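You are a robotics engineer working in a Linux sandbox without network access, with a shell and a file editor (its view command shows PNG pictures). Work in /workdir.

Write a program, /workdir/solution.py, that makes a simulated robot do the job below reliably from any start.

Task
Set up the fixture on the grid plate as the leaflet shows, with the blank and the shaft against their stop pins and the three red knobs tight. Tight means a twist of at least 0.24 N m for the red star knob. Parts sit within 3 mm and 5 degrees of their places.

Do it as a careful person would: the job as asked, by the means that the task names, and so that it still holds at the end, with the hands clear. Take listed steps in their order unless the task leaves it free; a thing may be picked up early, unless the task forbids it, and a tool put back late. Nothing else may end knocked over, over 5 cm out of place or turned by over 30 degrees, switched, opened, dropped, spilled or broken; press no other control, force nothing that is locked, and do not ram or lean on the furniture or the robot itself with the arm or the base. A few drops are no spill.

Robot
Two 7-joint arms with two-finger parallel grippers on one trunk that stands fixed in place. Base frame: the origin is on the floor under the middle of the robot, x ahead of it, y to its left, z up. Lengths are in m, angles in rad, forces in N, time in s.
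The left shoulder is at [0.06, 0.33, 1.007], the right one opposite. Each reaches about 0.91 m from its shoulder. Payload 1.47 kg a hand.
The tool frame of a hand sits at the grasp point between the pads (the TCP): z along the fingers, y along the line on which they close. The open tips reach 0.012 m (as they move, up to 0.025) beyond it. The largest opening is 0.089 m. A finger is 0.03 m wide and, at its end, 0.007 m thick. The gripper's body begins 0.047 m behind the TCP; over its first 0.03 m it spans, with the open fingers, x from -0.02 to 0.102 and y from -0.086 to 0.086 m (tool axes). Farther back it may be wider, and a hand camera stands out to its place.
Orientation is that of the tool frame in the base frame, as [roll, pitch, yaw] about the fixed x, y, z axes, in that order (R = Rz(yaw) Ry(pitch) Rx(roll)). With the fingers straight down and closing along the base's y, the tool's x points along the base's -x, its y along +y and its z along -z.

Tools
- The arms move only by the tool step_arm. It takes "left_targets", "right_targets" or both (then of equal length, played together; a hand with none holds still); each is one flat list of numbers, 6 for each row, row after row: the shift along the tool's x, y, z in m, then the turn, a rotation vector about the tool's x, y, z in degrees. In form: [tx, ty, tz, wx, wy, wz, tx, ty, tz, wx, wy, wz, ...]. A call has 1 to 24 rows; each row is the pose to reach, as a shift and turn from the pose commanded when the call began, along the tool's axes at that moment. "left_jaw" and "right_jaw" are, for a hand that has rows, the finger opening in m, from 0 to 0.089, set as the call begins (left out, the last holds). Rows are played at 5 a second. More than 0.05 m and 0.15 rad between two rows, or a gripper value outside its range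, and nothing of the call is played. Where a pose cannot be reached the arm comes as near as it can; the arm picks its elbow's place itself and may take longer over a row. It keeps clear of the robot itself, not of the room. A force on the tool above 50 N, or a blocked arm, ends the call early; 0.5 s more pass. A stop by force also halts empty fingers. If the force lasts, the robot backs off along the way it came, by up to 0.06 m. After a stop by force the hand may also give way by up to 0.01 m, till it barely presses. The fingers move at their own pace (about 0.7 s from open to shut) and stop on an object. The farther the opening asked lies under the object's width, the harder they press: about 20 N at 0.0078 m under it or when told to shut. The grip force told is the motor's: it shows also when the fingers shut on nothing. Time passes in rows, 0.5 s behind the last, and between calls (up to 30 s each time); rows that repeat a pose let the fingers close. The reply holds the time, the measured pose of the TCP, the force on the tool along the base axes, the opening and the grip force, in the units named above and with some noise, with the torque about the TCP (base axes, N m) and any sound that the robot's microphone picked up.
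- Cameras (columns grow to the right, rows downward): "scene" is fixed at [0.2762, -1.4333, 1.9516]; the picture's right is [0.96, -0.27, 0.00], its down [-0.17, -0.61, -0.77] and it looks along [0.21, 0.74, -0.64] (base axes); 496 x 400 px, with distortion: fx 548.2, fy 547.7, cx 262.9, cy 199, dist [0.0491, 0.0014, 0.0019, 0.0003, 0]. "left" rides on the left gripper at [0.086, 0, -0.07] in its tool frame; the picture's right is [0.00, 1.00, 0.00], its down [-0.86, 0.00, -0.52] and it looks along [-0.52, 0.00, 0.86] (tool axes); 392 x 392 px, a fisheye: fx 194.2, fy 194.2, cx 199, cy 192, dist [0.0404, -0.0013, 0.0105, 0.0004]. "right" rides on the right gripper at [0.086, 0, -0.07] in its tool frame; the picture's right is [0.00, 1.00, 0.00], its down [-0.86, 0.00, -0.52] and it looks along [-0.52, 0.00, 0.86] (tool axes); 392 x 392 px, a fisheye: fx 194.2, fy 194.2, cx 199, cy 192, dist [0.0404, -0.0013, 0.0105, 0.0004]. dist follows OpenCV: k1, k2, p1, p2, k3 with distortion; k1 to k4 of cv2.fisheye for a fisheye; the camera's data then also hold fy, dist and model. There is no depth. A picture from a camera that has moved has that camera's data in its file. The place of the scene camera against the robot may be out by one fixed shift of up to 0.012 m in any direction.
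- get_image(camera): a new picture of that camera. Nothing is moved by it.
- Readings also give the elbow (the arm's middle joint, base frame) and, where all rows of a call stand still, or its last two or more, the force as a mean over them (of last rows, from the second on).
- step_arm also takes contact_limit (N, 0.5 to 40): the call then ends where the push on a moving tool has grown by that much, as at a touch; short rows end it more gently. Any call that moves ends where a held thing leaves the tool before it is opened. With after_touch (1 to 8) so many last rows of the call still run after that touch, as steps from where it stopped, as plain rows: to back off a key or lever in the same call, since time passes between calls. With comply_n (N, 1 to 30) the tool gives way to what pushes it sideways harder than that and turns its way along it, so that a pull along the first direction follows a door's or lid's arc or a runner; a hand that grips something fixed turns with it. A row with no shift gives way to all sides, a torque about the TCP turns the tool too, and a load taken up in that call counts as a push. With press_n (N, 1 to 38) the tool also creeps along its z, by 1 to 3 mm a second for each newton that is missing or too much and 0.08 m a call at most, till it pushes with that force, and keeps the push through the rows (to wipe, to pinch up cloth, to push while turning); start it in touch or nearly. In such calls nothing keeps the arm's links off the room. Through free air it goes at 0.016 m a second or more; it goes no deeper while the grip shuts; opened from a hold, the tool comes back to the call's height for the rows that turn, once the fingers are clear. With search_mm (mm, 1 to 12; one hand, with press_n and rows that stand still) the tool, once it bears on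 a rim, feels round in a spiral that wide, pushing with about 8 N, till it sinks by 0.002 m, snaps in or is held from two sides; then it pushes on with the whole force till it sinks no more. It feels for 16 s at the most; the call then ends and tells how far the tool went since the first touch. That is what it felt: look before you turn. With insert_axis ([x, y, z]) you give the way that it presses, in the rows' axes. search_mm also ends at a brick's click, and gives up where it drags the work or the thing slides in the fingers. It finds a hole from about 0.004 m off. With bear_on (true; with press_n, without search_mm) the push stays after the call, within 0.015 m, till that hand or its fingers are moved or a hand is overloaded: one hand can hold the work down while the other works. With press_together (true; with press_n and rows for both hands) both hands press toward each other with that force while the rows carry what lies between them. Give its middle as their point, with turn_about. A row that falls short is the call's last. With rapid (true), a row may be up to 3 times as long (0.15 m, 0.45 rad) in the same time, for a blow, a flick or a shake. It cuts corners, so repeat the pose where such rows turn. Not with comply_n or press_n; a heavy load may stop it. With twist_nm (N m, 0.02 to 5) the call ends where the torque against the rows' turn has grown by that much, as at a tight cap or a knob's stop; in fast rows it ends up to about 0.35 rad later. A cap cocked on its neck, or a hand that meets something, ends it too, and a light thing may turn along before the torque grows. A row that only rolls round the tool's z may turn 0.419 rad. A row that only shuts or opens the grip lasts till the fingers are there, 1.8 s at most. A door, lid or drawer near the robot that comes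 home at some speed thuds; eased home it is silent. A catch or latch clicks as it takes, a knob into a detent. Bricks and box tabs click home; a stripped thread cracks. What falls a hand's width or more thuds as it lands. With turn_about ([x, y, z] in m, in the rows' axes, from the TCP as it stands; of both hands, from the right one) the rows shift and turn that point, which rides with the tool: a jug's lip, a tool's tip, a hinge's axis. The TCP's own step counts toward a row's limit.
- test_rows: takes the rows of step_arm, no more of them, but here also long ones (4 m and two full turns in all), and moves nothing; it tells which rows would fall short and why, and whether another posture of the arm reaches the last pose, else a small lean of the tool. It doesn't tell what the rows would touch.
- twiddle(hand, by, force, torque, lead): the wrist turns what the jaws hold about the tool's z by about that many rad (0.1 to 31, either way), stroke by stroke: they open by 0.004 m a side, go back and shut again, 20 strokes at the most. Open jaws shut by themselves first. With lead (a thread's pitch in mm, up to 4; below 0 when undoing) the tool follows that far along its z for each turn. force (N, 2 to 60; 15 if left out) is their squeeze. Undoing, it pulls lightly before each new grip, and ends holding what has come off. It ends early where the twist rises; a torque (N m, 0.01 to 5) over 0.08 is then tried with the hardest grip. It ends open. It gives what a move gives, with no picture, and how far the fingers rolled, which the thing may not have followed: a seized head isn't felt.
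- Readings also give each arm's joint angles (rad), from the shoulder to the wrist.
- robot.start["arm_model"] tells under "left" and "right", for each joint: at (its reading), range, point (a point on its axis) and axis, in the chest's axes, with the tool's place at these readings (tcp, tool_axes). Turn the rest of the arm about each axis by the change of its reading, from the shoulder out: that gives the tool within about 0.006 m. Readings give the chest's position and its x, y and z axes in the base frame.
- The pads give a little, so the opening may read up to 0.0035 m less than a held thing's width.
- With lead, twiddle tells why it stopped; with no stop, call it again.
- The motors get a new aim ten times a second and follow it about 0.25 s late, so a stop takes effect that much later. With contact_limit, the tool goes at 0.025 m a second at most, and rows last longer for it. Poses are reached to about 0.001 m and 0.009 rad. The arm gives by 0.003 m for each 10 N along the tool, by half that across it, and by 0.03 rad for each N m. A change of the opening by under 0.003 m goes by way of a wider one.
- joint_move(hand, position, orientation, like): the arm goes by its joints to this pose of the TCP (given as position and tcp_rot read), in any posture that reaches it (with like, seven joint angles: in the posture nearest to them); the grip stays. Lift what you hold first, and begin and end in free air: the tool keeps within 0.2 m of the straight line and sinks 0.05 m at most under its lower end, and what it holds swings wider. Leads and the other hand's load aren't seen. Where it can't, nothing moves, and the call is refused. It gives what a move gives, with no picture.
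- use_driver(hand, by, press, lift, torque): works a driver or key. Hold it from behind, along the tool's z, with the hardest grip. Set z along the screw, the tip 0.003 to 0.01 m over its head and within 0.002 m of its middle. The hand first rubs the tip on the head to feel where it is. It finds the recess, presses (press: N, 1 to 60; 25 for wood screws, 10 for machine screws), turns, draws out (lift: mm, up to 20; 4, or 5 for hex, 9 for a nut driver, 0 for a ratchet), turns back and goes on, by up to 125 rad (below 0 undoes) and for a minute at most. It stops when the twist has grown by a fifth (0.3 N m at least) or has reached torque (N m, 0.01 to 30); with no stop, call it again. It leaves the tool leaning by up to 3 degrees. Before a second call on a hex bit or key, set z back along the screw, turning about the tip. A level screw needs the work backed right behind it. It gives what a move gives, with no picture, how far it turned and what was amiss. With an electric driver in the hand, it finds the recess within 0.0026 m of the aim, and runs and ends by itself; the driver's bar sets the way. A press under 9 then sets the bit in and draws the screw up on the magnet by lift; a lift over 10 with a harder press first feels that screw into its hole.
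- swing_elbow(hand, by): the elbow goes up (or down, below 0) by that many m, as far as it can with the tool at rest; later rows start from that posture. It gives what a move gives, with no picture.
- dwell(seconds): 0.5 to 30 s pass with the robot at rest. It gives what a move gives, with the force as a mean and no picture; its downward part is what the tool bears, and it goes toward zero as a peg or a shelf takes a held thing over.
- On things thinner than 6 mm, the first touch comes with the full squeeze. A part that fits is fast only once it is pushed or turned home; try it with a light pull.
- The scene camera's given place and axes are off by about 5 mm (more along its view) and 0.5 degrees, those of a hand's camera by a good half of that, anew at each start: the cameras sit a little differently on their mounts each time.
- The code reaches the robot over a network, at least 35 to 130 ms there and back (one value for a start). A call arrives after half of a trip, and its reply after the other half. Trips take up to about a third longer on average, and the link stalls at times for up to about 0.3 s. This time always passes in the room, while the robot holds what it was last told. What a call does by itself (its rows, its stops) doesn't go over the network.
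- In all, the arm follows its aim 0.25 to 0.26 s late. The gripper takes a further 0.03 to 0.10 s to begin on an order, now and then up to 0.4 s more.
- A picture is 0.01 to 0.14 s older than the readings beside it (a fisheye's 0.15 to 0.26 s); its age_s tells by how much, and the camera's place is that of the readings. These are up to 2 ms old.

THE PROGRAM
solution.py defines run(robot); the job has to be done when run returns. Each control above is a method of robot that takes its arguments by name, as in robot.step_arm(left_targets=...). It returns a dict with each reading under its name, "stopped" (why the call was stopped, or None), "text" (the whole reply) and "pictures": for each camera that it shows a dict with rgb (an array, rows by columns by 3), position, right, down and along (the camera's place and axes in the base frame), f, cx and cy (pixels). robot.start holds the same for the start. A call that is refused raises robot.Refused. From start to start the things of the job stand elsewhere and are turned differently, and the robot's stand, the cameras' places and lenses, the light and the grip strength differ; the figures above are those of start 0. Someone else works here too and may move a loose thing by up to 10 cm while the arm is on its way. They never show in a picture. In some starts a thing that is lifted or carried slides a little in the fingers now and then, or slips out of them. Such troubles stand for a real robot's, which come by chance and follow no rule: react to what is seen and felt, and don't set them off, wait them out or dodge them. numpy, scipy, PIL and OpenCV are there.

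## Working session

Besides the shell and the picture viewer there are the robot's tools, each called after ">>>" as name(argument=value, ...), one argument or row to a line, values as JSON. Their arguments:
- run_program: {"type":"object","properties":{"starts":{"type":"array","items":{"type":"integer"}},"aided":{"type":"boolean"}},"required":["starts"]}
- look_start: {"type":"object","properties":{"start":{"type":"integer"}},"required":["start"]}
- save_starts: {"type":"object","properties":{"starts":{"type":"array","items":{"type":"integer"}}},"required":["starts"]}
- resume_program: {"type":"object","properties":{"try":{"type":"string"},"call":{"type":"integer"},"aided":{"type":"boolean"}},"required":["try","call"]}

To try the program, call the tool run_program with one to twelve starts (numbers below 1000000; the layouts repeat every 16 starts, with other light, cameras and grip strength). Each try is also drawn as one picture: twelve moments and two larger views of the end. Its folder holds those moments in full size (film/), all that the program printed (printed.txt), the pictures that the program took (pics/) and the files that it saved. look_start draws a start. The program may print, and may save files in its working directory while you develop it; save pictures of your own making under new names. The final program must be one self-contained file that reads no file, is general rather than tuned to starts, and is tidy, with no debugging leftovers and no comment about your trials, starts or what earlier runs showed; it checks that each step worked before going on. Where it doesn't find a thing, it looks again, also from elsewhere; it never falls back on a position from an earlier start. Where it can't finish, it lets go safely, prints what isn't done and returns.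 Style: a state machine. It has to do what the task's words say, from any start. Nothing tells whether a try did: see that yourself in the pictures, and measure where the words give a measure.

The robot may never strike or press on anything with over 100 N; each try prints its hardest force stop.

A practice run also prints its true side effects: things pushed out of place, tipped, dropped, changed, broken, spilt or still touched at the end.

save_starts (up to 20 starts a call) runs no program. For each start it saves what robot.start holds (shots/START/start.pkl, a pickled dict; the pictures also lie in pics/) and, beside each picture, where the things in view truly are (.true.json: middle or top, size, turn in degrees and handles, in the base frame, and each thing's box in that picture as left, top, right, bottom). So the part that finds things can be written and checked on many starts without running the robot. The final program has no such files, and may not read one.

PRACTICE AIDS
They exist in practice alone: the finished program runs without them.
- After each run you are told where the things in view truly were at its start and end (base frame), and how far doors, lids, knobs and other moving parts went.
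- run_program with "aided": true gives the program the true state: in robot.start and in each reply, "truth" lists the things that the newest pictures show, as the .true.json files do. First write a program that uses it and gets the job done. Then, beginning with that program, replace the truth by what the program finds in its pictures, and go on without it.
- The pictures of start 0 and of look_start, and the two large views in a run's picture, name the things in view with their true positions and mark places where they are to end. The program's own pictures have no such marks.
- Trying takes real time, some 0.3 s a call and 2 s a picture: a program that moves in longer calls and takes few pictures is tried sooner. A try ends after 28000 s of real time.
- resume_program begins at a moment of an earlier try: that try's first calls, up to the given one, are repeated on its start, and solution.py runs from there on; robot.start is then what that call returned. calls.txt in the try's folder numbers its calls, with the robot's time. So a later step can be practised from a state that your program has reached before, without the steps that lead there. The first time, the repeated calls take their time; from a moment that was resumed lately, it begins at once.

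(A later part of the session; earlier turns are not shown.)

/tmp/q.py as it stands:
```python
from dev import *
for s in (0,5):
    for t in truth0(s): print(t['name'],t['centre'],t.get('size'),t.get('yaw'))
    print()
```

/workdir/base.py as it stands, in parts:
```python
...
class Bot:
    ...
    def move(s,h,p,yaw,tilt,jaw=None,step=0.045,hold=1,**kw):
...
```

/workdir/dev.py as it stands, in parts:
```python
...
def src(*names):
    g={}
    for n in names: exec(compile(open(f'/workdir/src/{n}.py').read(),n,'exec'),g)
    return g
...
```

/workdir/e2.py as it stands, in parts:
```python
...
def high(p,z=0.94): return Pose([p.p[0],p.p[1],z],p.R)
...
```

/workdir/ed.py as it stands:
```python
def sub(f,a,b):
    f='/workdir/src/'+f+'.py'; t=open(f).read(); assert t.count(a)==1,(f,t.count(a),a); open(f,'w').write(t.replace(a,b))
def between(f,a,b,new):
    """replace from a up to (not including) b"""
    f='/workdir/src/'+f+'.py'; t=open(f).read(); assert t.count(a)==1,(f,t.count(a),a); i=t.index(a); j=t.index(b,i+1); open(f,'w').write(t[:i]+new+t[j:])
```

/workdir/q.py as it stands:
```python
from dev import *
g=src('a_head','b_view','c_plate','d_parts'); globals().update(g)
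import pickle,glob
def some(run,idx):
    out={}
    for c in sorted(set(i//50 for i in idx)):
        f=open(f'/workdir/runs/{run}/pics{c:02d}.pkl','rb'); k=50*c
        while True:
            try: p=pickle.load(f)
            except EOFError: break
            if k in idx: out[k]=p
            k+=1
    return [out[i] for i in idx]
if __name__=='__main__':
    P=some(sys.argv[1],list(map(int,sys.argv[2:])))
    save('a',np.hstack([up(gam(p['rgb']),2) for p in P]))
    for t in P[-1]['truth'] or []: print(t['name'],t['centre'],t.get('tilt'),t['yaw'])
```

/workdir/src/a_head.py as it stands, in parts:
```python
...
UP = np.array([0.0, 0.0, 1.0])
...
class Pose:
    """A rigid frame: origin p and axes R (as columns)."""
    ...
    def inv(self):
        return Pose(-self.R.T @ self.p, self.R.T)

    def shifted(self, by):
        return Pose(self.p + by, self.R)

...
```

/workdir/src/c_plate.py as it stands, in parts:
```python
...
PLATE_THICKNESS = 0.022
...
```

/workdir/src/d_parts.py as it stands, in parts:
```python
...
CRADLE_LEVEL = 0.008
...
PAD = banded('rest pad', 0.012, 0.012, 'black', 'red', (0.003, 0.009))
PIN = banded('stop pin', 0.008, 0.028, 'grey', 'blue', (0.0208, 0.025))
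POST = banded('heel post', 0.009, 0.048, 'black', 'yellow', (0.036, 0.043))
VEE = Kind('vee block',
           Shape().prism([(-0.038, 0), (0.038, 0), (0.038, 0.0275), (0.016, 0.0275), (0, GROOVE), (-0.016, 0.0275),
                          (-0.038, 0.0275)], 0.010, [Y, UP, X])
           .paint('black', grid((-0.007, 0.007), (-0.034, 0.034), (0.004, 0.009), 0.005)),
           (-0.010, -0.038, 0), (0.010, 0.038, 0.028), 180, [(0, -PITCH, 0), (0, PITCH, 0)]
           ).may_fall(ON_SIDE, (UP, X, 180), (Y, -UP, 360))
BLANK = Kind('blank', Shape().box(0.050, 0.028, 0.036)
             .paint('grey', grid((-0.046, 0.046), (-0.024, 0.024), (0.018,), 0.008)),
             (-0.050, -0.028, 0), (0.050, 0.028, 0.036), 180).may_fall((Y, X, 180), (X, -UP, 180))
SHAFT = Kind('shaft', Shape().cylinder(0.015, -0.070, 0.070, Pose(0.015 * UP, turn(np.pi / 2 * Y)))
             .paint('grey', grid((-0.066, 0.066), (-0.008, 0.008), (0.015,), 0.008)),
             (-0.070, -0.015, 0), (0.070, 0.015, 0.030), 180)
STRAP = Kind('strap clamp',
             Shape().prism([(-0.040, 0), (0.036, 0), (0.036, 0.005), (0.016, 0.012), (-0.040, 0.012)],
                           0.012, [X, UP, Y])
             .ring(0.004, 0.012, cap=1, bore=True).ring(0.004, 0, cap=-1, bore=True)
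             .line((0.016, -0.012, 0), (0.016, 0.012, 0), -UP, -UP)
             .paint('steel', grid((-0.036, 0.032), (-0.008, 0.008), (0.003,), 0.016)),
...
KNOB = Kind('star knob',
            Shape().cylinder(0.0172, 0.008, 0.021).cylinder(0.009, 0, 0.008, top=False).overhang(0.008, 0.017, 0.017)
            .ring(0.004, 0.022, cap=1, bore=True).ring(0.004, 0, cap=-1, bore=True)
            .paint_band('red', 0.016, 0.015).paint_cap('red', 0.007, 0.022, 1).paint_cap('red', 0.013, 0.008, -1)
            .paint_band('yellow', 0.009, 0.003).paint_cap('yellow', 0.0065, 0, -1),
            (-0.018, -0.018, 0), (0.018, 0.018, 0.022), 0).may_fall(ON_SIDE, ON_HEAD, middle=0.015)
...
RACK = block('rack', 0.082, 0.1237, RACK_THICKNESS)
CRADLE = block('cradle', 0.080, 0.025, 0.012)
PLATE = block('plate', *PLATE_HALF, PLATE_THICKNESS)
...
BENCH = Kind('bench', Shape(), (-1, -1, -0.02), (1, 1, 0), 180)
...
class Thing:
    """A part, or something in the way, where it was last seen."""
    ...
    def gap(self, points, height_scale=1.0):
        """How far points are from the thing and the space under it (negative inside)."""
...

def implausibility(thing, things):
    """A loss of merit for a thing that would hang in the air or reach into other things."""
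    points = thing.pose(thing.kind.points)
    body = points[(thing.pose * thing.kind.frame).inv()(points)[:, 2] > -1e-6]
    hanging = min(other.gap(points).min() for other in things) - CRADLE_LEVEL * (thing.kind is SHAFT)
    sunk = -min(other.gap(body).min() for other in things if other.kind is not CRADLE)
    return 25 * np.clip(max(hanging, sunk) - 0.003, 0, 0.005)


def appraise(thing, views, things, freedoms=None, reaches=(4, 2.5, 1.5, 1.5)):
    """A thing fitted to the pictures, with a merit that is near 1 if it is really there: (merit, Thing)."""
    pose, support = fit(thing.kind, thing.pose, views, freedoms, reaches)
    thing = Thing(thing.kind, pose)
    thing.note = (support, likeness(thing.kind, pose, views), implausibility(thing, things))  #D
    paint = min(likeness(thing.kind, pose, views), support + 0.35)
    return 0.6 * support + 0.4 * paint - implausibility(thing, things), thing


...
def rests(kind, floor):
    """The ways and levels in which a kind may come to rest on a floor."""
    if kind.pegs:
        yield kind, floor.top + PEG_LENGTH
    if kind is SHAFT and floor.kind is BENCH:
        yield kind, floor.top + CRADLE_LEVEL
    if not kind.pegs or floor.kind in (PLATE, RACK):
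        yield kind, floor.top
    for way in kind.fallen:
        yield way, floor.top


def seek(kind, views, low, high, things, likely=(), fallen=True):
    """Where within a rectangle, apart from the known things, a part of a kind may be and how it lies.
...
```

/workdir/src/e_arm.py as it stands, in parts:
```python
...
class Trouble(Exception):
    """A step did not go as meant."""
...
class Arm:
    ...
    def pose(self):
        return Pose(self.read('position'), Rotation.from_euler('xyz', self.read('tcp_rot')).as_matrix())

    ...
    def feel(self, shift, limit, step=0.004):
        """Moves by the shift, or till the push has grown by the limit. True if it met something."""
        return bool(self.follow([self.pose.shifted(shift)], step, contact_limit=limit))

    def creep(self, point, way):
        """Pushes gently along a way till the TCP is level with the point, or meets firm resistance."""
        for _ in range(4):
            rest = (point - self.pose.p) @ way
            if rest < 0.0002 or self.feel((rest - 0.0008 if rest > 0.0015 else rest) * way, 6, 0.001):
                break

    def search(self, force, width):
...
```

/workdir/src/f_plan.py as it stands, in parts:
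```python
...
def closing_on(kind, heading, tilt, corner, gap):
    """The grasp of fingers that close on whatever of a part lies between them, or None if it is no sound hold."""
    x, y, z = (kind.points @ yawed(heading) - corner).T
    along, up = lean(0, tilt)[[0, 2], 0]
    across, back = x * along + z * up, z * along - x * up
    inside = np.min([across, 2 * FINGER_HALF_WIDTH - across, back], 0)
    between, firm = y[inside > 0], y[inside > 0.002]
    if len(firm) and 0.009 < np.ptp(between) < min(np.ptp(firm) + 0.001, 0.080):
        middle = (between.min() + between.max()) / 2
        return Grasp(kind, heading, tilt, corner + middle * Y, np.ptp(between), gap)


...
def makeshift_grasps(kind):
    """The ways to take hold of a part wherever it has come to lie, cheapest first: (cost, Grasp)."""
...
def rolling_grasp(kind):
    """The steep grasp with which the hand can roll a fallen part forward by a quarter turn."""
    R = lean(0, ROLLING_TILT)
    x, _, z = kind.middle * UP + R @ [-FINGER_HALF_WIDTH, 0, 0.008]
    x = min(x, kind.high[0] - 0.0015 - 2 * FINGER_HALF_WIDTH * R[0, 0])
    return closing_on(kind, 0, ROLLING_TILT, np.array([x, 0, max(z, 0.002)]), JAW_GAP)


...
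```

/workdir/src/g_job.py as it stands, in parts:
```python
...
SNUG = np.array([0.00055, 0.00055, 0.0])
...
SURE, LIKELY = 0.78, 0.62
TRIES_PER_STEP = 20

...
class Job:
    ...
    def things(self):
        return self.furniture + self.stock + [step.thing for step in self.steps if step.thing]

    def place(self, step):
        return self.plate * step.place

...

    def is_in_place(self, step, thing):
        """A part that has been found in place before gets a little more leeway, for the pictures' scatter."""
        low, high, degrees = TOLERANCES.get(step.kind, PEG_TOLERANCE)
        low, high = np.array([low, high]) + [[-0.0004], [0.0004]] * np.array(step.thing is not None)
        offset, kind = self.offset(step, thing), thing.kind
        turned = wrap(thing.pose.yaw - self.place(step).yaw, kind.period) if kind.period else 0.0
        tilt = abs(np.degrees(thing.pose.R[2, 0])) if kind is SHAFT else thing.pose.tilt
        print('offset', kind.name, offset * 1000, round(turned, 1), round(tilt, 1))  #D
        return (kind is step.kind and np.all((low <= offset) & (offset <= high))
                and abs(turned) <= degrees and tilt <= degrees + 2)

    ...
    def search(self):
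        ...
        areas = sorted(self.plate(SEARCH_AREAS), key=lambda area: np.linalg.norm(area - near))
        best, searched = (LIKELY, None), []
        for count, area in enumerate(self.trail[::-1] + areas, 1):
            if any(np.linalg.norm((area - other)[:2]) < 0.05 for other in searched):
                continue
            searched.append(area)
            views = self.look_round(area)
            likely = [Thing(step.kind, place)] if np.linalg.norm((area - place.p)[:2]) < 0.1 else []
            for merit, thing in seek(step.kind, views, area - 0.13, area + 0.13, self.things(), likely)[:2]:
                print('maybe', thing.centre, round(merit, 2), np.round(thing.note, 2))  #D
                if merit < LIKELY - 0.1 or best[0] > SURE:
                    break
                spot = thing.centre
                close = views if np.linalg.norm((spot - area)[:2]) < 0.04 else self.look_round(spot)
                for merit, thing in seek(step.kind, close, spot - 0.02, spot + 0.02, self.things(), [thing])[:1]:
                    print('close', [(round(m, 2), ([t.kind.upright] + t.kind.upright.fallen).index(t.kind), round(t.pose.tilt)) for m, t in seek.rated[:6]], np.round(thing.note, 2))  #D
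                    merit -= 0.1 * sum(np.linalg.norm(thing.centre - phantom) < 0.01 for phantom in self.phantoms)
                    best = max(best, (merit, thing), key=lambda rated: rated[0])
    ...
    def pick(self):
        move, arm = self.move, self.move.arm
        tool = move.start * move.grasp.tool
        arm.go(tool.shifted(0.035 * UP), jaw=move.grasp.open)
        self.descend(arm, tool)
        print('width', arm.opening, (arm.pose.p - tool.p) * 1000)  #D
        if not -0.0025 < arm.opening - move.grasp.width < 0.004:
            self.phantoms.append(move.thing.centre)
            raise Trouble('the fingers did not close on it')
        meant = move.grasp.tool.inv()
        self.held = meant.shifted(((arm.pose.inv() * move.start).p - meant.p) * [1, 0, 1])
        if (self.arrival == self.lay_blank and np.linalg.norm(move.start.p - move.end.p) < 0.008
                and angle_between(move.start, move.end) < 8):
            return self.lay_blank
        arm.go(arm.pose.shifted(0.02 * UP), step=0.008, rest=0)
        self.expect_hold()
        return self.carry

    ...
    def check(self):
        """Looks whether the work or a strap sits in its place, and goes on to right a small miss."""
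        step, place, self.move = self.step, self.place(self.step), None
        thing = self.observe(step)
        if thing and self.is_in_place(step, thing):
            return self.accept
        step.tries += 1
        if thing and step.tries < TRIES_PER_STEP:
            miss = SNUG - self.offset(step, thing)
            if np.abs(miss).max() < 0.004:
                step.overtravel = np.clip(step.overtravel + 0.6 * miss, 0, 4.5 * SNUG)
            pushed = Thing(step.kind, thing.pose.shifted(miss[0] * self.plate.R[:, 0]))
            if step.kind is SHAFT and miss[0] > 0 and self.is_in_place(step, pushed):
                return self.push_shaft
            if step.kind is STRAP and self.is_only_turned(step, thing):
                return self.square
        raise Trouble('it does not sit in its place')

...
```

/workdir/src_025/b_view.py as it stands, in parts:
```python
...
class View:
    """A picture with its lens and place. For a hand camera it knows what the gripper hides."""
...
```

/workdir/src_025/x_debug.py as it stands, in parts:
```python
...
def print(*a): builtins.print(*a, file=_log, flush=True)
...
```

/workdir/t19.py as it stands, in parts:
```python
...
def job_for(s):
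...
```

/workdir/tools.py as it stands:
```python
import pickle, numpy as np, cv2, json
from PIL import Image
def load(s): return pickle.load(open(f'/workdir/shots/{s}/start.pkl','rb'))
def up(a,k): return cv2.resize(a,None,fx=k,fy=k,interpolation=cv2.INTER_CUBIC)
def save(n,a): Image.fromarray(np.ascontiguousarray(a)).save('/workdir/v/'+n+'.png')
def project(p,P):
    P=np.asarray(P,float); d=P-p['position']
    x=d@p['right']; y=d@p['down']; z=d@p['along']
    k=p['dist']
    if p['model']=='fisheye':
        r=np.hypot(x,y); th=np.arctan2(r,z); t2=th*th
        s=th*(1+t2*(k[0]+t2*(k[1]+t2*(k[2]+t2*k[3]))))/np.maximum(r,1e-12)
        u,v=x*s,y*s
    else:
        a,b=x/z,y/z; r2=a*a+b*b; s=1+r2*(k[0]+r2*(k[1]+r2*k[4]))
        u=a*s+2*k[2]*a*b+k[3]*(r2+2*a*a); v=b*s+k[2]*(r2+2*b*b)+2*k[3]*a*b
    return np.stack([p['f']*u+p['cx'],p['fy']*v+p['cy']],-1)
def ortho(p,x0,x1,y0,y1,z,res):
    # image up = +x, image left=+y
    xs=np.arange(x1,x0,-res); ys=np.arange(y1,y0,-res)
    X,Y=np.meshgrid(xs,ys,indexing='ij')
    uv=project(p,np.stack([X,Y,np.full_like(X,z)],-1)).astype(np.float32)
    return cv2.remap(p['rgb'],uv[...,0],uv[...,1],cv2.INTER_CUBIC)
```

```bash
cd /workdir && cp -r src src_026 && cat > /tmp/p1.py <<'E'
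from ed import *
sub('f_plan','''    between, firm = y[inside > 0], y[inside > 0.002]
    if len(firm) and 0.009 < np.ptp(between) < min(np.ptp(firm) + 0.001, 0.080):
''','''    near, between, firm = (y[inside > margin] for margin in (-0.003, 0, 0.002))
    if len(firm) and 0.009 < np.ptp(between) < 0.080 and np.ptp(near) < np.ptp(firm) + 0.001:
''')
E
cat > t33.py <<'E'
from dev import *
import builtins,collections
g=src('a_head','b_view','c_plate','d_parts','e_arm','f_plan','g_job'); globals().update(g)
for kind in (PAD,PIN,POST,VEE,BLANK,SHAFT,STRAP,KNOB):
    for i,w in enumerate([kind]+kind.fallen):
        G=makeshift_grasps(w); r=rolling_grasp(w) if i else None
        print(kind.name,i,len(G),sorted(collections.Counter(round(x.width*1000) for c,x in G).items()),'roll',r and round(r.width*1000,1))
E
python3 t33.py; PYTHONPATH=$PYTHONPATH:/workdir python3 /tmp/p1.py; echo; python3 t33.py
python3 - <<'E'
import pickle
C=pickle.load(open('/tmp/casesA.pkl','rb'))
c=C[3]; print(c['run'],c['step'],c['done'],c['count']); 
for t in c['pics'][0][0]['truth']: print(t)
E
```

```text
rest pad 0 114 [(23, 6), (24, 108)] roll None
rest pad 1 816 [(10, 2), (11, 240), (23, 334), (24, 240)] roll 24.0
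rest pad 2 184 [(10, 134), (24, 50)] roll 24.0
stop pin 0 228 [(16, 228)] roll None
stop pin 1 932 [(10, 8), (15, 4), (16, 484), (27, 32), (38, 40), (39, 364)] roll 16.0
stop pin 2 254 [(10, 134), (16, 120)] roll 16.0
heel post 0 240 [(17, 18), (18, 222)] roll None
heel post 1 874 [(17, 10), (18, 392), (46, 88), (58, 150), (59, 234)] roll 18.0
heel post 2 252 [(10, 134), (18, 118)] roll 18.0
vee block 0 678 [(20, 306), (76, 372)] roll None
vee block 1 1348 [(28, 456), (40, 96), (76, 796)] roll 76.0
vee block 2 494 [(10, 24), (20, 168), (70, 136), (76, 166)] roll 76.0
vee block 3 1416 [(20, 800), (28, 188), (40, 428)] roll 20.0
blank 0 420 [(56, 420)] roll None
blank 1 420 [(36, 420)] roll 36.0
blank 2 824 [(36, 420), (56, 404)] roll 56.0
shaft 0 222 [(15, 18), (23, 36), (30, 168)] roll None
strap clamp 0 664 [(24, 494), (56, 56), (57, 2), (76, 112)] roll None
strap clamp 1 952 [(24, 504), (76, 448)] roll 24.0
strap clamp 2 938 [(12, 336), (24, 602)] roll 24.0
strap clamp 3 1384 [(10, 2), (11, 4), (12, 826), (76, 552)] roll 12.0
strap clamp 4 1382 [(10, 2), (11, 4), (12, 824), (76, 552)] roll 12.0
star knob 0 254 [(34, 254)] roll None
star knob 1 932 [(13, 296), (17, 2), (21, 64), (22, 264), (26, 22), (34, 284)] roll 34.4
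star knob 2 206 [(18, 76), (34, 130)] roll 34.4

rest pad 0 108 [(24, 108)] roll None
rest pad 1 612 [(11, 68), (23, 304), (24, 240)] roll 24.0
rest pad 2 126 [(10, 76), (24, 50)] roll 24.0
stop pin 0 228 [(16, 228)] roll None
stop pin 1 892 [(15, 4), (16, 484), (38, 40), (39, 364)] roll 16.0
stop pin 2 208 [(10, 88), (16, 120)] roll 16.0
heel post 0 232 [(17, 12), (18, 220)] roll None
heel post 1 758 [(17, 2), (18, 372), (58, 150), (59, 234)] roll 18.0
heel post 2 196 [(10, 78), (18, 118)] roll 18.0
vee block 0 678 [(20, 306), (76, 372)] roll None
vee block 1 1216 [(28, 324), (40, 96), (76, 796)] roll 76.0
vee block 2 422 [(10, 12), (20, 168), (70, 76), (76, 166)] roll 76.0
vee block 3 1292 [(20, 800), (28, 64), (40, 428)] roll 20.0
blank 0 420 [(56, 420)] roll None
blank 1 420 [(36, 420)] roll 36.0
blank 2 824 [(36, 420), (56, 404)] roll 56.0
shaft 0 168 [(30, 168)] roll None
strap clamp 0 606 [(24, 494), (76, 112)] roll None
strap clamp 1 952 [(24, 504), (76, 448)] roll 24.0
strap clamp 2 938 [(12, 336), (24, 602)] roll 24.0
strap clamp 3 1376 [(12, 824), (76, 552)] roll 12.0
strap clamp 4 1376 [(12, 824), (76, 552)] roll 12.0
star knob 0 254 [(34, 254)] roll None
star knob 1 740 [(13, 136), (21, 58), (22, 262), (34, 284)] roll 34.4
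star knob 2 140 [(18, 10), (34, 130)] roll 34.4
026_start0 the rest pad at row 1, column 3 [] 0
{'name': 'red-banded rest pad', 'centre': [0.566, 0.334, 0.76], 'size': [0.024, 0.024, 0.024], 'yaw': -94.0, 'tilt': 0, 'foot_top_z': [0.748, 0.772]}
{'name': 'red-banded rest pad', 'centre': [0.568, -0.078, 0.752], 'size': [0.024, 0.024, 0.024], 'yaw': 90.0, 'tilt': 90, 'foot_top_z': [0.738, 0.766]}
{'name': 'red-banded rest pad', 'centre': [0.559, 0.232, 0.76], 'size': [0.024, 0.024, 0.024], 'yaw': -94.0, 'tilt': 0, 'foot_top_z': [0.748, 0.772]}
{'name': 'blue-banded stop pin', 'centre': [0.556, 0.181, 0.768], 'size': [0.016, 0.016, 0.04], 'yaw': -94.0, 'tilt': 0, 'foot_top_z': [0.748, 0.788]}
{'name': 'blue-banded stop pin', 'centre': [0.553, 0.13, 0.768], 'size': [0.016, 0.016, 0.04], 'yaw': -94.0, 'tilt': 0, 'foot_top_z': [0.748, 0.788]}
{'name': 'blue-banded stop pin', 'centre': [0.624, 0.33, 0.768], 'size': [0.016, 0.016, 0.04], 'yaw': -94.0, 'tilt': 0, 'foot_top_z': [0.748, 0.788]}
{'name': 'yellow-banded heel post', 'centre': [0.617, 0.228, 0.778], 'size': [0.018, 0.018, 0.06], 'yaw': -94.0, 'tilt': 0, 'foot_top_z': [0.748, 0.808]}
{'name': 'yellow-banded heel post', 'centre': [0.614, 0.177, 0.778], 'size': [0.018, 0.018, 0.06], 'yaw': -94.0, 'tilt': 0, 'foot_top_z': [0.748, 0.808]}
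{'name': 'yellow-banded heel post', 'centre': [0.611, 0.126, 0.778], 'size': [0.018, 0.018, 0.06], 'yaw': -94.0, 'tilt': 0, 'foot_top_z': [0.748, 0.808]}
{'name': 'black vee block', 'centre': [0.681, 0.284, 0.768], 'size': [0.076, 0.02, 0.04], 'yaw': -94.0, 'tilt': 0, 'foot_top_z': [0.748, 0.788]}
{'name': 'black vee block', 'centre': [0.673, 0.164, 0.768], 'size': [0.076, 0.02, 0.04], 'yaw': -94.0, 'tilt': 0, 'foot_top_z': [0.748, 0.788]}
{'name': 'square aluminium blank', 'centre': [0.86, -0.346, 0.758], 'size': [0.056, 0.1, 0.036], 'yaw': -105.0, 'tilt': 0, 'foot_top_z': [0.74, 0.776]}
{'name': 'turned aluminium shaft', 'centre': [0.815, -0.484, 0.763], 'size': [0.03, 0.14, 0.03], 'yaw': -65.0, 'tilt': 0, 'foot_top_z': [0.748, 0.778]}
{'name': 'steel strap clamp', 'centre': [0.59, -0.328, 0.746], 'size': [0.076, 0.024, 0.012], 'yaw': -96.0, 'tilt': 0, 'foot_top_z': [0.74, 0.752]}
{'name': 'steel strap clamp', 'centre': [0.558, -0.233, 0.746], 'size': [0.076, 0.024, 0.012], 'yaw': -72.0, 'tilt': 0, 'foot_top_z': [0.74, 0.752]}
{'name': 'steel strap clamp', 'centre': [0.665, -0.33, 0.746], 'size': [0.076, 0.024, 0.012], 'yaw': -66.0, 'tilt': 0, 'foot_top_z': [0.74, 0.752]}
```

```bash
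cd /workdir && cat > t34.py <<'E'
# seek() on the stored search pictures: python3 t34.py FILE OUT
from t19 import *
import re
C=pickle.load(open(sys.argv[1],'rb')); out=open(sys.argv[2],'w'); only=sys.argv[3:] 
KEY={'rest pad':'pad','stop pin':'pin','heel post':'post','vee block':'vee','blank':'blank','shaft':'shaft','strap clamp':'strap','star knob':'knob'}
seen=set()
def centre(t):
    k=t.kind.upright; P=t.pose*t.kind.frame; return P((k.points.min(0)+k.points.max(0))/2),P.tilt
for n,c in enumerate(C):
    s=int(c['run'].split('start')[1]); J=job_for(s); J.plate=Pose(*c['plate']); foot=J.plate.shifted(-PLATE_THICKNESS*UP)
    J.furniture[:2]=[Thing(BENCH,foot),Thing(PLATE,foot)]
    step=next(st for st in J.steps if str(st)==c['step']); kind=step.kind
    for st in J.steps:
        if str(st) in c['done'] and st is not step: st.thing=Thing(st.kind,J.place(st))
    T={(t['name'],tuple(t['centre'])):t for p in c['pics'] for t in p[0]['truth'] or []}.values()
    J.stock=[t for t in J.stock if any(KEY[t.kind.name] in u['name'] and np.linalg.norm(centre(t)[0]-u['centre'])<0.004 for u in T)]
    area=c['pics'][3][1][0].copy()
    known=[t for t in J.things() if t.kind is kind]
    L=[u for u in T if KEY[kind.name] in u['name'] and all(np.linalg.norm(centre(t)[0]-u['centre'])>0.005 for t in known) and np.linalg.norm((np.array(u['centre'])-area)[:2])<0.06]
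    if not L: continue
    u=L[0]; key=(s,kind.name,tuple(np.round(np.array(u['centre'])/0.004)),round(u['tilt']/10))
    if key in seen: continue
    seen.add(key)
    if only and str(n) not in only and KEY[kind.name] not in only: continue
    views=[View(p,Pose(*t),Pose(*m),o) for p,t,m,o in c['pics']]
    a=np.array(u['centre']); t0=time.time()
    F=seek(kind,views,a-0.06,a+0.06,J.things())
    if F:
        m,t=F[0]; p,tilt=centre(t); e=np.linalg.norm(p-a)*1000
        builtins.print(n,s,c['idx'][0],KEY[kind.name],a,'tilt',u['tilt'],'| m %.2f e %.1f tilt %.0f own %.0f way %d'%(m,e,tilt,t.pose.tilt,([kind]+kind.fallen).index(t.kind)),np.round(t.note,2),'%.0fs'%(time.time()-t0),'BAD' if e>3 or m<LIKELY or abs(tilt-u['tilt'])>7 and kind is not SHAFT else '',file=out,flush=True)
    else: builtins.print(n,s,c['idx'][0],KEY[kind.name],a,'none BAD',file=out,flush=True)
E
(OMP_NUM_THREADS=1 timeout 570 python3 t34.py /tmp/casesA.pkl /tmp/a0.txt &  OMP_NUM_THREADS=1 timeout 570 python3 t34.py /tmp/casesB.pkl /tmp/b0.txt; wait); wc -l /tmp/a0.txt /tmp/b0.txt; grep BAD /tmp/a0.txt /tmp/b0.txt
```

```text
   80 /tmp/a0.txt
   78 /tmp/b0.txt
  158 total
/tmp/a0.txt:5 0 43 pad [ 0.56  -0.08   0.752] tilt 0 | m 0.86 e 1.7 tilt 10 own 10 way 0 [0.9  0.94 0.  ] 1s BAD
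/tmp/a0.txt:6 0 49 pad [ 0.557 -0.081  0.752] tilt 0 | m 0.87 e 1.3 tilt 11 own 11 way 0 [0.9  0.96 0.  ] 1s BAD
/tmp/a0.txt:20 0 150 post [ 0.715 -0.046  0.771] tilt 90 | m 0.84 e 3.2 tilt 90 own 0 way 1 [0.74 1.   0.  ] 2s BAD
/tmp/a0.txt:22 0 160 post [ 0.563 -0.013  0.749] tilt 90 | m 0.82 e 3.4 tilt 90 own 0 way 1 [0.69 1.   0.  ] 2s BAD
/tmp/a0.txt:86 2 31 pad [0.597 0.073 0.75 ] tilt 57 | m 0.63 e 12.6 tilt 116 own 26 way 1 [0.54 1.   0.  ] 2s BAD
/tmp/a0.txt:109 3 24 pad [0.686 0.015 0.774] tilt 98 | m 0.84 e 0.8 tilt 90 own 0 way 1 [0.73 1.   0.  ] 1s BAD
/tmp/a0.txt:111 3 36 pad [ 0.56  -0.079  0.752] tilt 0 | m 0.82 e 1.9 tilt 14 own 14 way 0 [0.85 0.91 0.  ] 1s BAD
/tmp/a0.txt:144 3 272 blank [ 0.56  -0.02   0.758] tilt 180 | m 0.98 e 0.9 tilt 0 own 0 way 0 [0.96 1.   0.  ] 2s BAD
/tmp/a0.txt:146 3 286 blank [0.722 0.005 0.792] tilt 180 | m 0.87 e 1.2 tilt 1 own 1 way 0 [0.88 1.   0.  ] 2s BAD
/tmp/a0.txt:147 3 295 blank [ 0.719 -0.01   0.792] tilt 180 | m 0.86 e 0.8 tilt 1 own 1 way 0 [0.85 1.   0.  ] 2s BAD
/tmp/a0.txt:148 3 309 blank [0.718 0.002 0.792] tilt 180 | m 0.88 e 1.1 tilt 0 own 0 way 0 [0.89 1.   0.  ] 2s BAD
/tmp/a0.txt:150 3 327 blank [0.724 0.003 0.792] tilt 180 | m 0.86 e 1.1 tilt 1 own 1 way 0 [0.86 1.   0.  ] 2s BAD
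/tmp/a0.txt:155 4 63 vee [ 0.698 -0.009  0.781] tilt 85 | m 0.59 e 9.3 tilt 90 own 0 way 1 [0.45 0.85 0.  ] 3s BAD
/tmp/b0.txt:15 5 130 shaft [ 0.725 -0.111  0.805] tilt 61 | m 0.37 e 44.3 tilt 0 own 0 way 0 [0.35 0.86 0.12] 2s BAD
/tmp/b0.txt:38 6 43 pad [ 0.561 -0.08   0.752] tilt 0 | m 0.83 e 1.6 tilt 10 own 10 way 0 [0.85 0.93 0.  ] 1s BAD
/tmp/b0.txt:39 6 49 pad [ 0.556 -0.081  0.752] tilt 0 | m 0.83 e 1.3 tilt 12 own 12 way 0 [0.84 0.95 0.  ] 1s BAD
/tmp/b0.txt:55 6 210 pad [ 0.561 -0.076  0.752] tilt 0 | m 0.83 e 1.4 tilt 13 own 13 way 0 [0.82 0.96 0.  ] 1s BAD
/tmp/b0.txt:57 6 284 pad [ 0.557 -0.083  0.752] tilt 0 | m 0.84 e 1.5 tilt 11 own 11 way 0 [0.85 0.94 0.  ] 1s BAD
/tmp/b0.txt:170 9 203 blank [ 0.561 -0.02   0.758] tilt 180 | m 0.95 e 0.6 tilt 0 own 0 way 0 [0.91 1.   0.  ] 2s BAD
```

```bash
cd /workdir && diff -r src src_026; grep -c . /tmp/a0.txt /tmp/b0.txt; grep -h "strap\|shaft" /tmp/a0.txt /tmp/b0.txt | cut -c1-120
```

```text
diff -r src/f_plan.py src_026/f_plan.py
149,150c149,150
<     near, between, firm = (y[inside > margin] for margin in (-0.003, 0, 0.002))
<     if len(firm) and 0.009 < np.ptp(between) < 0.080 and np.ptp(near) < np.ptp(firm) + 0.001:
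---
>     between, firm = y[inside > 0], y[inside > 0.002]
>     if len(firm) and 0.009 < np.ptp(between) < min(np.ptp(firm) + 0.001, 0.080):
/tmp/a0.txt:80
/tmp/b0.txt:78
63 1 198 strap [ 0.574 -0.183  0.746] tilt 0 | m 0.85 e 0.6 tilt 0 own 0 way 0 [0.78 0.95 0.  ] 4s 
163 4 111 shaft [ 0.859 -0.228  0.755] tilt 113 | m 0.85 e 1.0 tilt 0 own 0 way 0 [0.76 1.   0.  ] 3s 
166 4 125 shaft [ 0.86  -0.23   0.755] tilt 110 | m 0.85 e 0.9 tilt 0 own 0 way 0 [0.75 1.   0.  ] 3s 
15 5 130 shaft [ 0.725 -0.111  0.805] tilt 61 | m 0.37 e 44.3 tilt 0 own 0 way 0 [0.35 0.86 0.12] 2s BAD
68 6 445 shaft [ 0.798 -0.411  0.755] tilt 11 | m 0.95 e 0.8 tilt 0 own 0 way 0 [0.92 1.   0.  ] 3s 
70 6 480 strap [ 0.557 -0.299  0.746] tilt 0 | m 0.77 e 1.3 tilt 0 own 0 way 0 [0.66 0.94 0.  ] 3s 
72 6 515 strap [ 0.651 -0.169  0.768] tilt 0 | m 0.83 e 0.7 tilt 0 own 0 way 0 [0.72 0.99 0.  ] 4s 
97 7 155 shaft [ 0.73  -0.272  0.755] tilt 60 | m 0.93 e 0.4 tilt 0 own 0 way 0 [0.88 1.   0.  ] 2s 
134 8 196 strap [ 0.67  -0.261  0.752] tilt 90 | m 0.84 e 0.6 tilt 90 own 0 way 4 [0.75 0.99 0.  ] 4s 
135 8 202 strap [ 0.561 -0.078  0.752] tilt 90 | m 0.83 e 1.1 tilt 90 own 0 way 4 [0.73 0.97 0.  ] 4s 
136 8 212 strap [ 0.56  -0.08   0.778] tilt 90 | m 0.64 e 2.9 tilt 95 own 5 way 2 [0.55 1.   0.  ] 4s 
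138 8 226 strap [ 0.561 -0.018  0.746] tilt 0 | m 0.88 e 0.9 tilt 0 own 0 way 0 [0.81 0.99 0.  ] 4s 
```

```bash
cd /workdir && for s in 112 115 118 121; do echo "--- $s"; awk '/== push_shaft/{f=1} /== check/{f=0} f' runs/025_start$s/log.txt | grep -a "contact_limit': 6\|^push" | sed -E 's/ T\[.*q\[[^]]*\]//' | cut -c1-170; done; echo "--- 026/9";  awk '/== push_shaft/{f=1} /== check|== recover/{f=0} f' runs/026_start9/log.txt | grep -a "contact_limit': 6\|^push" | sed -E 's/ T\[.*q\[[^]]*\]//' | cut -c1-200 | head -30
```

```text
--- 112
  #395 786.0 step r n18 [0.6377, -0.1094, 0.8146] [0.3, 25.2, -0.1] F[-0.5, -0.1, 0.3] {'contact_limit': 6}  
  #396 787.2 step r n3 [0.6388, -0.1095, 0.8148] [0.3, 25.1, -0.1] F[-2.4, 1.7, 0.1] {'contact_limit': 6}  
  #397 788.3 step r n3 [0.6398, -0.11, 0.8148] [0.3, 25.1, -0.1] F[-0.7, 0.5, 0.0] {'contact_limit': 6}  
push [ 0.3675 -0.236   4.0619]
--- 115
  #363 682.3 step r n19 [0.6378, -0.1094, 0.8095] [-0.1, 24.7, -0.2] F[-0.3, 1.4, 0.1] {'contact_limit': 6}  
  #364 683.7 step r n4 [0.639, -0.1092, 0.8094] [-0.1, 24.7, -0.2] F[-1.2, -0.3, 0.0] {'contact_limit': 6}  
  #365 684.9 step r n3 [0.6394, -0.1095, 0.8095] [-0.1, 24.7, -0.1] F[-1.2, 0.9, 0.6] {'contact_limit': 6}  
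push [ 0.1482  0.9796 -1.4605]
--- 118
  #364 694.0 step r n18 [0.6384, -0.111, 0.8144] [0.0, 25.1, 0.0] F[-0.9, 0.8, -0.5] {'contact_limit': 6}  
  #365 695.1 step r n3 [0.639, -0.1114, 0.8145] [0.0, 25.1, 0.0] F[-1.4, 0.9, 0.0] {'contact_limit': 6}  
push [-0.0798 -1.3269  3.7249]
--- 121
  #370 687.4 step r n18 [0.6384, -0.1104, 0.8105] [-0.3, 25.1, -0.0] F[-1.3, 0.5, -0.1] {'contact_limit': 6}  
  #371 688.5 step r n3 [0.6383, -0.1105, 0.8105] [-0.3, 25.1, -0.1] F[-0.5, -0.1, 0.2] {'contact_limit': 6}  
  #372 689.7 step r n3 [0.6388, -0.1103, 0.8103] [-0.3, 25.1, -0.1] F[-0.6, 0.5, -0.1] {'contact_limit': 6}  
push [ 0.0486 -0.3573 -0.4231]
--- 026/9
  #881 1514.1 step r n19 [0.6381, -0.1098, 0.8148] [-0.1, 25.0, 0.3] F[-1.1, 0.3, -0.3] {'contact_limit': 6}  
  #882 1515.3 step r n3 [0.639, -0.1102, 0.8147] [-0.1, 25.1, 0.3] F[-1.0, 1.0, -0.3] {'contact_limit': 6}  
push [-0.0676 -0.1611  3.9114]
  #1088 1851.4 step r n20 [0.6388, -0.1087, 0.8151] [-0.1, 25.0, -0.2] F[-0.7, -1.0, -0.2] {'contact_limit': 6} STOP 20: the force on the tool passed its limit at 50 N (the readings are from after the
push [-1.6426  1.3403  4.3114]
```

```bash
cd /workdir && for s in 112 113 114 115 116 117 118 119 120 121 122 123; do echo "--- $s"; awk '/== lay_blank/{f=1} /== release/{f=0} f' runs/025_start$s/log.txt | grep -a "contact_limit': 6" | sed -E 's/.* F(\[[^]]*\]).*\}/\1/' | tr '\n' ' ' | cut -c1-330; echo; done
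```

```text
--- 112
[0.9, -0.5, -5.8]   [0.1, -1.8, -4.4]   [0.6, -1.5, -5.4]   [-1.1, -1.6, -5.7]   [-0.7, -1.4, -4.7]   [0.0, -1.1, -6.1]   

--- 113
[0.5, -1.3, -4.6]   [-0.9, 0.3, -5.6]   [0.1, -1.3, -5.6]   [-0.3, -2.6, -3.9]   [0.2, -2.8, -4.2]   [0.2, -3.4, -3.7]   [-1.2, -2.8, -5.1]   

--- 114
[-0.7, -0.5, -4.6]   [1.1, -1.4, -4.8]   [-1.1, 0.2, -5.2]   [-0.1, -0.5, -4.2]   [0.5, -0.5, -4.8]   [0.4, 0.8, -5.4]   

--- 115
[-0.6, -0.1, -5.1]   [0.0, -0.2, -4.6]   

--- 116
[-0.4, 0.1, -4.9]   [-0.1, -1.4, -4.1]   [-0.9, -0.7, -4.2]   [0.3, -0.9, -5.0]   [0.2, -1.0, -5.8]   [-0.6, -1.7, -6.6]   

--- 117
[0.4, -0.3, -5.0]   [0.6, -1.1, -5.8]   [0.2, -2.3, -3.9]   [-0.6, -2.1, -4.8]   [-0.9, -2.7, -6.3]   [1.2, -1.1, -2.5] STOP 3: touch  [2.3, 0.1, 2.0]   [2.1, -1.4, 2.1]   [1.3, -2.3, 3.3]   [0.1, -3.1, 1.9]   [-1.9, -2.6, 1.7]   [-2.2, -1.0, 1.3] STOP 4: touch  [-1.2, -1.7, 0.1]   [-0.5, -3.0, -0.4]   [-0.7, -3.8, -0.2]   [1.7,

--- 118
[-0.3, 0.3, -4.8]   [-0.7, -0.5, -5.2]   [0.2, 0.4, -5.8]   [-0.2, -0.5, -5.2]   [-0.3, 0.6, -5.6]   [-0.9, -0.6, -5.6]   

--- 119
[0.7, 0.2, -5.0]   [-0.2, -0.2, -4.9]   [-0.4, 0.4, -5.3]   [-0.8, -4.2, -2.9]   [0.1, -1.2, -0.2]   [-0.6, -1.6, 0.6]   [1.5, -1.9, 1.9]   [-1.5, -1.9, 1.8]   [-0.8, -1.0, 2.3]   [-2.1, -0.8, 3.0]   

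--- 120
[0.5, 0.4, -5.0]   [-0.1, -0.5, -5.8]   [-0.5, -0.8, -6.0]   [0.0, -1.4, -5.9]   [0.0, -2.7, -5.0]   [-0.5, 0.1, -5.6]   

--- 121
[-0.1, 0.0, -5.6]   [-0.1, -1.4, -5.6]   [-0.1, -0.5, -4.9]   [-0.1, -1.1, -6.1]   [0.4, -1.0, -6.1]   [0.2, 0.0, -5.0]   [-0.2, 0.3, -6.7]   [0.3, 0.7, -4.3]   

--- 122
[0.4, -0.6, -5.4]   [-0.3, -0.3, -5.4]   [0.4, 1.2, -4.6]   [-1.4, 0.7, -5.8]   [0.9, -2.3, -0.2]   [0.6, -3.7, 0.3]   [1.1, -3.8, 1.1]   [-0.7, -3.1, 0.4]   [-2.3, -2.9, 1.4]   [-3.1, -2.3, 0.5]   [-3.1, -2.4, 1.1]   

--- 123
[-0.6, -0.7, -6.0]   [-0.3, -0.3, -4.7]   [0.5, -0.2, -4.8]   [0.1, 0.3, -5.0]   [-0.4, -0.4, -4.7]   [-1.1, 0.2, -4.2]   
```

```bash
cd /workdir && n=$(grep -an "#1088 " runs/026_start9/log.txt | head -1 | cut -d: -f1); sed -n "$((n-75)),$((n+40))p" runs/026_start9/log.txt | grep -av " pic \| step " | cut -c1-200; echo; grep -a "^offset shaft" runs/025_start1*/log.txt | cut -d: -f2 | head -50
```

```text
== pick the blank at row 0, column 3
width 0.0559 [ 0.0088 -0.1368  0.1023]
== carry the blank at row 0, column 3
in hand -0.8 0.68 0.0559
truth - seen [ 0.1  0.3 -0.2] tilt 180 0 yaw 90.0 -0.4
== lay_blank the blank at row 0, column 3
blank [0.4685 1.1199 0.3967]
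blank [0.7685 0.9199 0.0967]
== release the blank at row 0, column 3
== check the blank at row 0, column 3
sits 0.86
truth - seen [0.1 0.6 1.2] tilt 180 1 yaw 90.0 0.1
offset blank [ 1.1739  0.5665 -1.1082] 0.1 0.5
== accept the blank at row 0, column 3
== choose the blank at row 0, column 3
== check_loose_parts the blank at row 0, column 3
sits 0.84
truth - seen [ 0.7  0.4 -0.5] tilt 33 0 yaw -90.0 0.1
offset shaft [-3.4189 -0.2315  0.3254] 0.2 0.2
== check the shaft at row 0, column -1
sits 0.8
truth - seen [ 0.7  0.3 -0.4] tilt 33 0 yaw -90.0 0.1
offset shaft [-3.4445 -0.1345  0.2231] 0.2 0.1
offset shaft [ 0.55   -0.1345  0.2231] 0.2 0.1
== push_shaft the shaft at row 0, column -1
push [-1.6426  1.3403  4.3114]
== check the shaft at row 0, column -1
sits 0.83
truth - seen [1.1 0.4 0.3] tilt 34 0 yaw -90.0 -0.1
offset shaft [ 0.1071 -0.2783 -0.4149] -0.0 0.2
== accept the shaft at row 0, column -1
== choose the shaft at row 0, column -1
== check_loose_parts the shaft at row 0, column -1
sits 0.82
truth - seen [ 1.3  0.5 -0.4] tilt 34 0 yaw -90.0 -0.0
offset shaft [-0.1699 -0.3204  0.2739] 0.0 0.1
sits 0.83
truth - seen [0.1 0.6 0.9] tilt 180 1 yaw 90.0 0.0
offset blank [ 1.1609  0.571  -0.8863] 0.1 0.5
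== choose the shaft at row 0, column -1

offset shaft [ 1.0495 -0.1128 -0.4407] 0.1 0.0
offset shaft [ 0.8639 -0.1596  0.1134] 0.1 0.1
offset shaft [ 0.9727 -0.2416 -0.2082] 0.1 0.0
offset shaft [ 0.945  -0.24   -0.1315] 0.1 0.0
offset shaft [ 1.2453 -0.1058 -0.4624] 0.2 0.1
offset shaft [ 0.4624 -0.2993  0.1226] 0.1 0.1
offset shaft [ 0.4823 -0.1091 -0.4507] 0.0 0.0
offset shaft [ 0.5092 -0.0632 -0.4913] 0.1 0.0
offset shaft [-0.0065 -0.1866 -0.0255] 0.0 0.3
offset shaft [-0.2601 -0.3419  0.1408] 0.0 0.1
offset shaft [ 0.4753 -0.2441 -0.7608] -0.0 0.4
offset shaft [-0.1341 -0.1935 -0.4122] -0.0 0.4
offset shaft [0.1257 0.0197 0.1499] 0.0 0.2
offset shaft [ 0.1731  0.0626 -0.2273] 0.0 0.2
offset shaft [ 0.2459 -0.0855 -0.435 ] 0.0 0.2
offset shaft [ 0.566  -0.2102  0.1025] -0.1 0.2
offset shaft [ 0.615  -0.1578 -0.2422] -0.2 0.1
offset shaft [ 0.6744 -0.1996 -0.7712] -0.1 0.0
offset shaft [ 0.465  -0.2786 -0.6942] -0.1 0.2
offset shaft [ 0.4804 -0.2484 -0.0694] 0.0 0.1
offset shaft [ 0.627  -0.2264 -0.5272] -0.0 0.1
offset shaft [ 0.4871 -0.1198 -0.5132] -0.1 0.2
offset shaft [ 0.4704 -0.1    -0.664 ] 0.1 0.1
offset shaft [ 0.0653 -0.0318 -0.1441] 0.1 0.3
offset shaft [ 0.1097  0.0513 -0.2213] 0.1 0.2
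offset shaft [ 0.0868  0.0587 -0.2966] 0.1 0.1
offset shaft [-0.0311 -0.136  -0.1102] 0.0 0.4
offset shaft [-0.2782 -0.0707  0.2101] 0.0 0.2
offset shaft [-0.2341 -0.0559 -0.1052] 0.0 0.1
offset shaft [ 0.0427 -0.124  -0.2952] 0.1 0.3
offset shaft [ 0.2321 -0.2087  0.0064] 0.1 0.1
offset shaft [ 0.1084 -0.0289  0.0876] 0.1 0.0
offset shaft [ 0.2849 -0.0693  0.1146] 0.1 0.2
offset shaft [ 0.4369  0.0126 -0.5658] 0.1 0.1
offset shaft [ 0.1503  0.0918 -0.4406] 0.1 0.2
offset shaft [ 0.303   0.1214 -0.6309] 0.1 0.0
offset shaft [ 0.1214  0.1846 -0.585 ] 0.1 0.0
offset shaft [ 0.1402  0.1247 -0.2544] 0.1 0.0
offset shaft [ 0.8656 -0.1876 -0.3257] 0.1 0.0
offset shaft [ 0.6662 -0.0662 -0.5051] 0.1 0.2
offset shaft [ 0.8174 -0.0323 -0.0922] 0.1 0.0
offset shaft [ 0.8797 -0.107  -0.2456] 0.1 0.3
offset shaft [ 0.804  -0.0731 -0.5304] 0.1 0.1
offset shaft [ 0.6207 -0.0555 -0.3837] 0.1 0.3
offset shaft [ 0.3818 -0.0715 -0.1339] 0.1 0.3
offset shaft [ 0.2534 -0.0025 -0.1221] 0.2 0.1
```

```bash
cd /workdir && cat > /tmp/p2.py <<'E'
from ed import *
sub('g_job','''            self.phantoms.append(move.thing.centre)
            raise Trouble('the fingers did not close on it')
        meant''','''            if arm.opening < 0.003:
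                self.phantoms.append(move.thing.centre)
            else:
                arm.snags.append(tool)
            raise Trouble('the fingers did not close on it')
        meant''')
sub('g_job','''step.overtravel = np.clip(step.overtravel + 0.6 * miss, 0, 4.5 * SNUG)''',
 '''step.overtravel = np.clip(step.overtravel + np.minimum(0.6 * miss, SNUG), 0, 4 * SNUG)''')
sub('g_job','TRIES_PER_STEP = 20','TRIES_PER_STEP = 30')
sub('e_arm','''            if rest < 0.0002 or self.feel((rest - 0.0008 if rest > 0.0015 else rest) * way, 6, 0.001):
                break
''','''            shift = (rest - 0.0008 if rest > 0.0015 else rest) * way
            if rest < 0.0002 or self.feel(shift, 6, 0.001) or self.force @ way < -5:
                break
''')
sub('g_job','''            for merit, thing in seek(step.kind, views, area - 0.13, area + 0.13, self.things(), likely)[:2]:
''','''            sightings = seek(step.kind, views, area - 0.13, area + 0.13, self.things(), likely)
            for merit, thing in [rated for rated in sightings if self.is_near(rated[1])][:2]:
''')
sub('g_job','''    def is_in_place(self, step, thing):''','''    def is_near(self, thing):
        return any(np.linalg.norm((thing.centre - arm.shoulder)[:2]) < 0.90 for arm in self.arms.values())

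    def is_in_place(self, step, thing):''')
between('d_parts','def implausibility','def appraise','''def implausibility(thing, things):
    """A loss of merit for a thing that would hang in the air, reach into other things, or lean on nothing."""
    points = thing.pose(thing.kind.points)
    body = points[(thing.pose * thing.kind.frame).inv()(points)[:, 2] > -1e-6]
    nearest, next_nearest = sorted(other.gap(points).min() for other in things)[:2]
    hanging = nearest - CRADLE_LEVEL * (thing.kind is SHAFT)
    sunk = -min(other.gap(body).min() for other in things if other.kind is not CRADLE)
    unpropped = thing.kind is thing.kind.upright and thing.pose.tilt > 6 and next_nearest > 0.004
    return 25 * np.clip(max(hanging, sunk) - 0.003, 0, 0.005) + 0.1 * unpropped


''')
sub('d_parts','''    if not kind.pegs or floor.kind in (PLATE, RACK):
''','''    if kind in (SHAFT, BLANK) and floor.kind is PLATE:
        yield kind, floor.top + VEE.high[2]
    if not kind.pegs or floor.kind in (PLATE, RACK):
''')
E
PYTHONPATH=$PYTHONPATH:/workdir python3 /tmp/p2.py
python3 q.py 026_start9 244 245 246 247; grep -an "pic 24[4-7]" -A3 runs/026_start9/log.txt | grep -av " step " | cut -c1-160 | head -20
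(OMP_NUM_THREADS=1 timeout 570 python3 t34.py /tmp/casesA.pkl /tmp/a1.txt &  OMP_NUM_THREADS=1 timeout 570 python3 t34.py /tmp/casesB.pkl /tmp/b1.txt; wait); wc -l /tmp/a1.txt /tmp/b1.txt; grep BAD /tmp/a1.txt /tmp/b1.txt | grep -v "tilt 180"
```

```text
red-banded rest pad [0.75, 0.01, 0.762] 0 -80.0
red-banded rest pad [0.69, 0.01, 0.762] 0 -34.0
red-banded rest pad [0.72, -0.02, 0.762] 0 -60.0
blue-banded stop pin [0.81, -0.11, 0.77] 1 -101.0
blue-banded stop pin [0.781, -0.02, 0.77] 3 -39.0
blue-banded stop pin [0.69, 0.041, 0.77] 3 49.0
blue-banded stop pin [0.75, 0.041, 0.77] 2 -142.0
yellow-banded heel post [0.63, 0.01, 0.78] 0 23.0
yellow-banded heel post [0.81, 0.01, 0.78] 0 -60.0
yellow-banded heel post [0.72, -0.17, 0.78] 0 -11.0
black vee block [0.75, -0.11, 0.77] 0 -90.0
black vee block [0.69, -0.11, 0.77] 0 -90.0
square aluminium blank [0.723, 0.005, 0.792] 180 90.0
turned aluminium shaft [0.733, -0.11, 0.795] 34 -90.0
steel strap clamp [0.781, 0.01, 0.816] 0 -1.0
steel strap clamp [0.634, -0.289, 0.746] 0 -92.0
1864:  #1165 pic 244 right
1866:  #1167 pic 245 right
1868:  #1169 pic 246 right
1870:  #1171 pic 247 right
1871-maybe [ 0.8433 -0.0643  0.7511] 0.48 [0.39 0.99 0.  ]
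1873-  #1173 pic 248 right
--
8318:  #5595 pic 2440 right
8320:  #5597 pic 2441 right
8322:  #5599 pic 2442 right
8324:  #5601 pic 2443 right
8325-sits 0.26
8326-truth - seen [ 61.1 152.5   1.8] tilt 0 1 yaw -1.0 90.6
8327-Trouble with the strap clamp at row 0, column -2: it does not sit in its place.
--
8334:  #5603 pic 2444 right
8336:  #5605 pic 2445 right
8338:  #5607 pic 2446 right
8340:  #5609 pic 2447 right
8341-sits 0.84
   80 /tmp/a1.txt
   78 /tmp/b1.txt
  158 total
/tmp/a1.txt:20 0 150 post [ 0.715 -0.046  0.771] tilt 90 | m 0.84 e 3.2 tilt 90 own 0 way 1 [0.74 1.   0.  ] 2s BAD
/tmp/a1.txt:22 0 160 post [ 0.563 -0.013  0.749] tilt 90 | m 0.82 e 3.4 tilt 90 own 0 way 1 [0.69 1.   0.  ] 2s BAD
/tmp/a1.txt:86 2 31 pad [0.597 0.073 0.75 ] tilt 57 | m 0.63 e 12.6 tilt 116 own 26 way 1 [0.54 1.   0.  ] 2s BAD
/tmp/a1.txt:109 3 24 pad [0.686 0.015 0.774] tilt 98 | m 0.84 e 0.8 tilt 90 own 0 way 1 [0.73 1.   0.  ] 1s BAD
/tmp/a1.txt:155 4 63 vee [ 0.698 -0.009  0.781] tilt 85 | m 0.59 e 9.3 tilt 90 own 0 way 1 [0.45 0.85 0.  ] 3s BAD
/tmp/b1.txt:132 8 168 blank [0.723 0.004 0.792] tilt 0 | m 0.52 e 16.9 tilt 0 own 0 way 0 [0.38 1.   0.  ] 3s BAD
```

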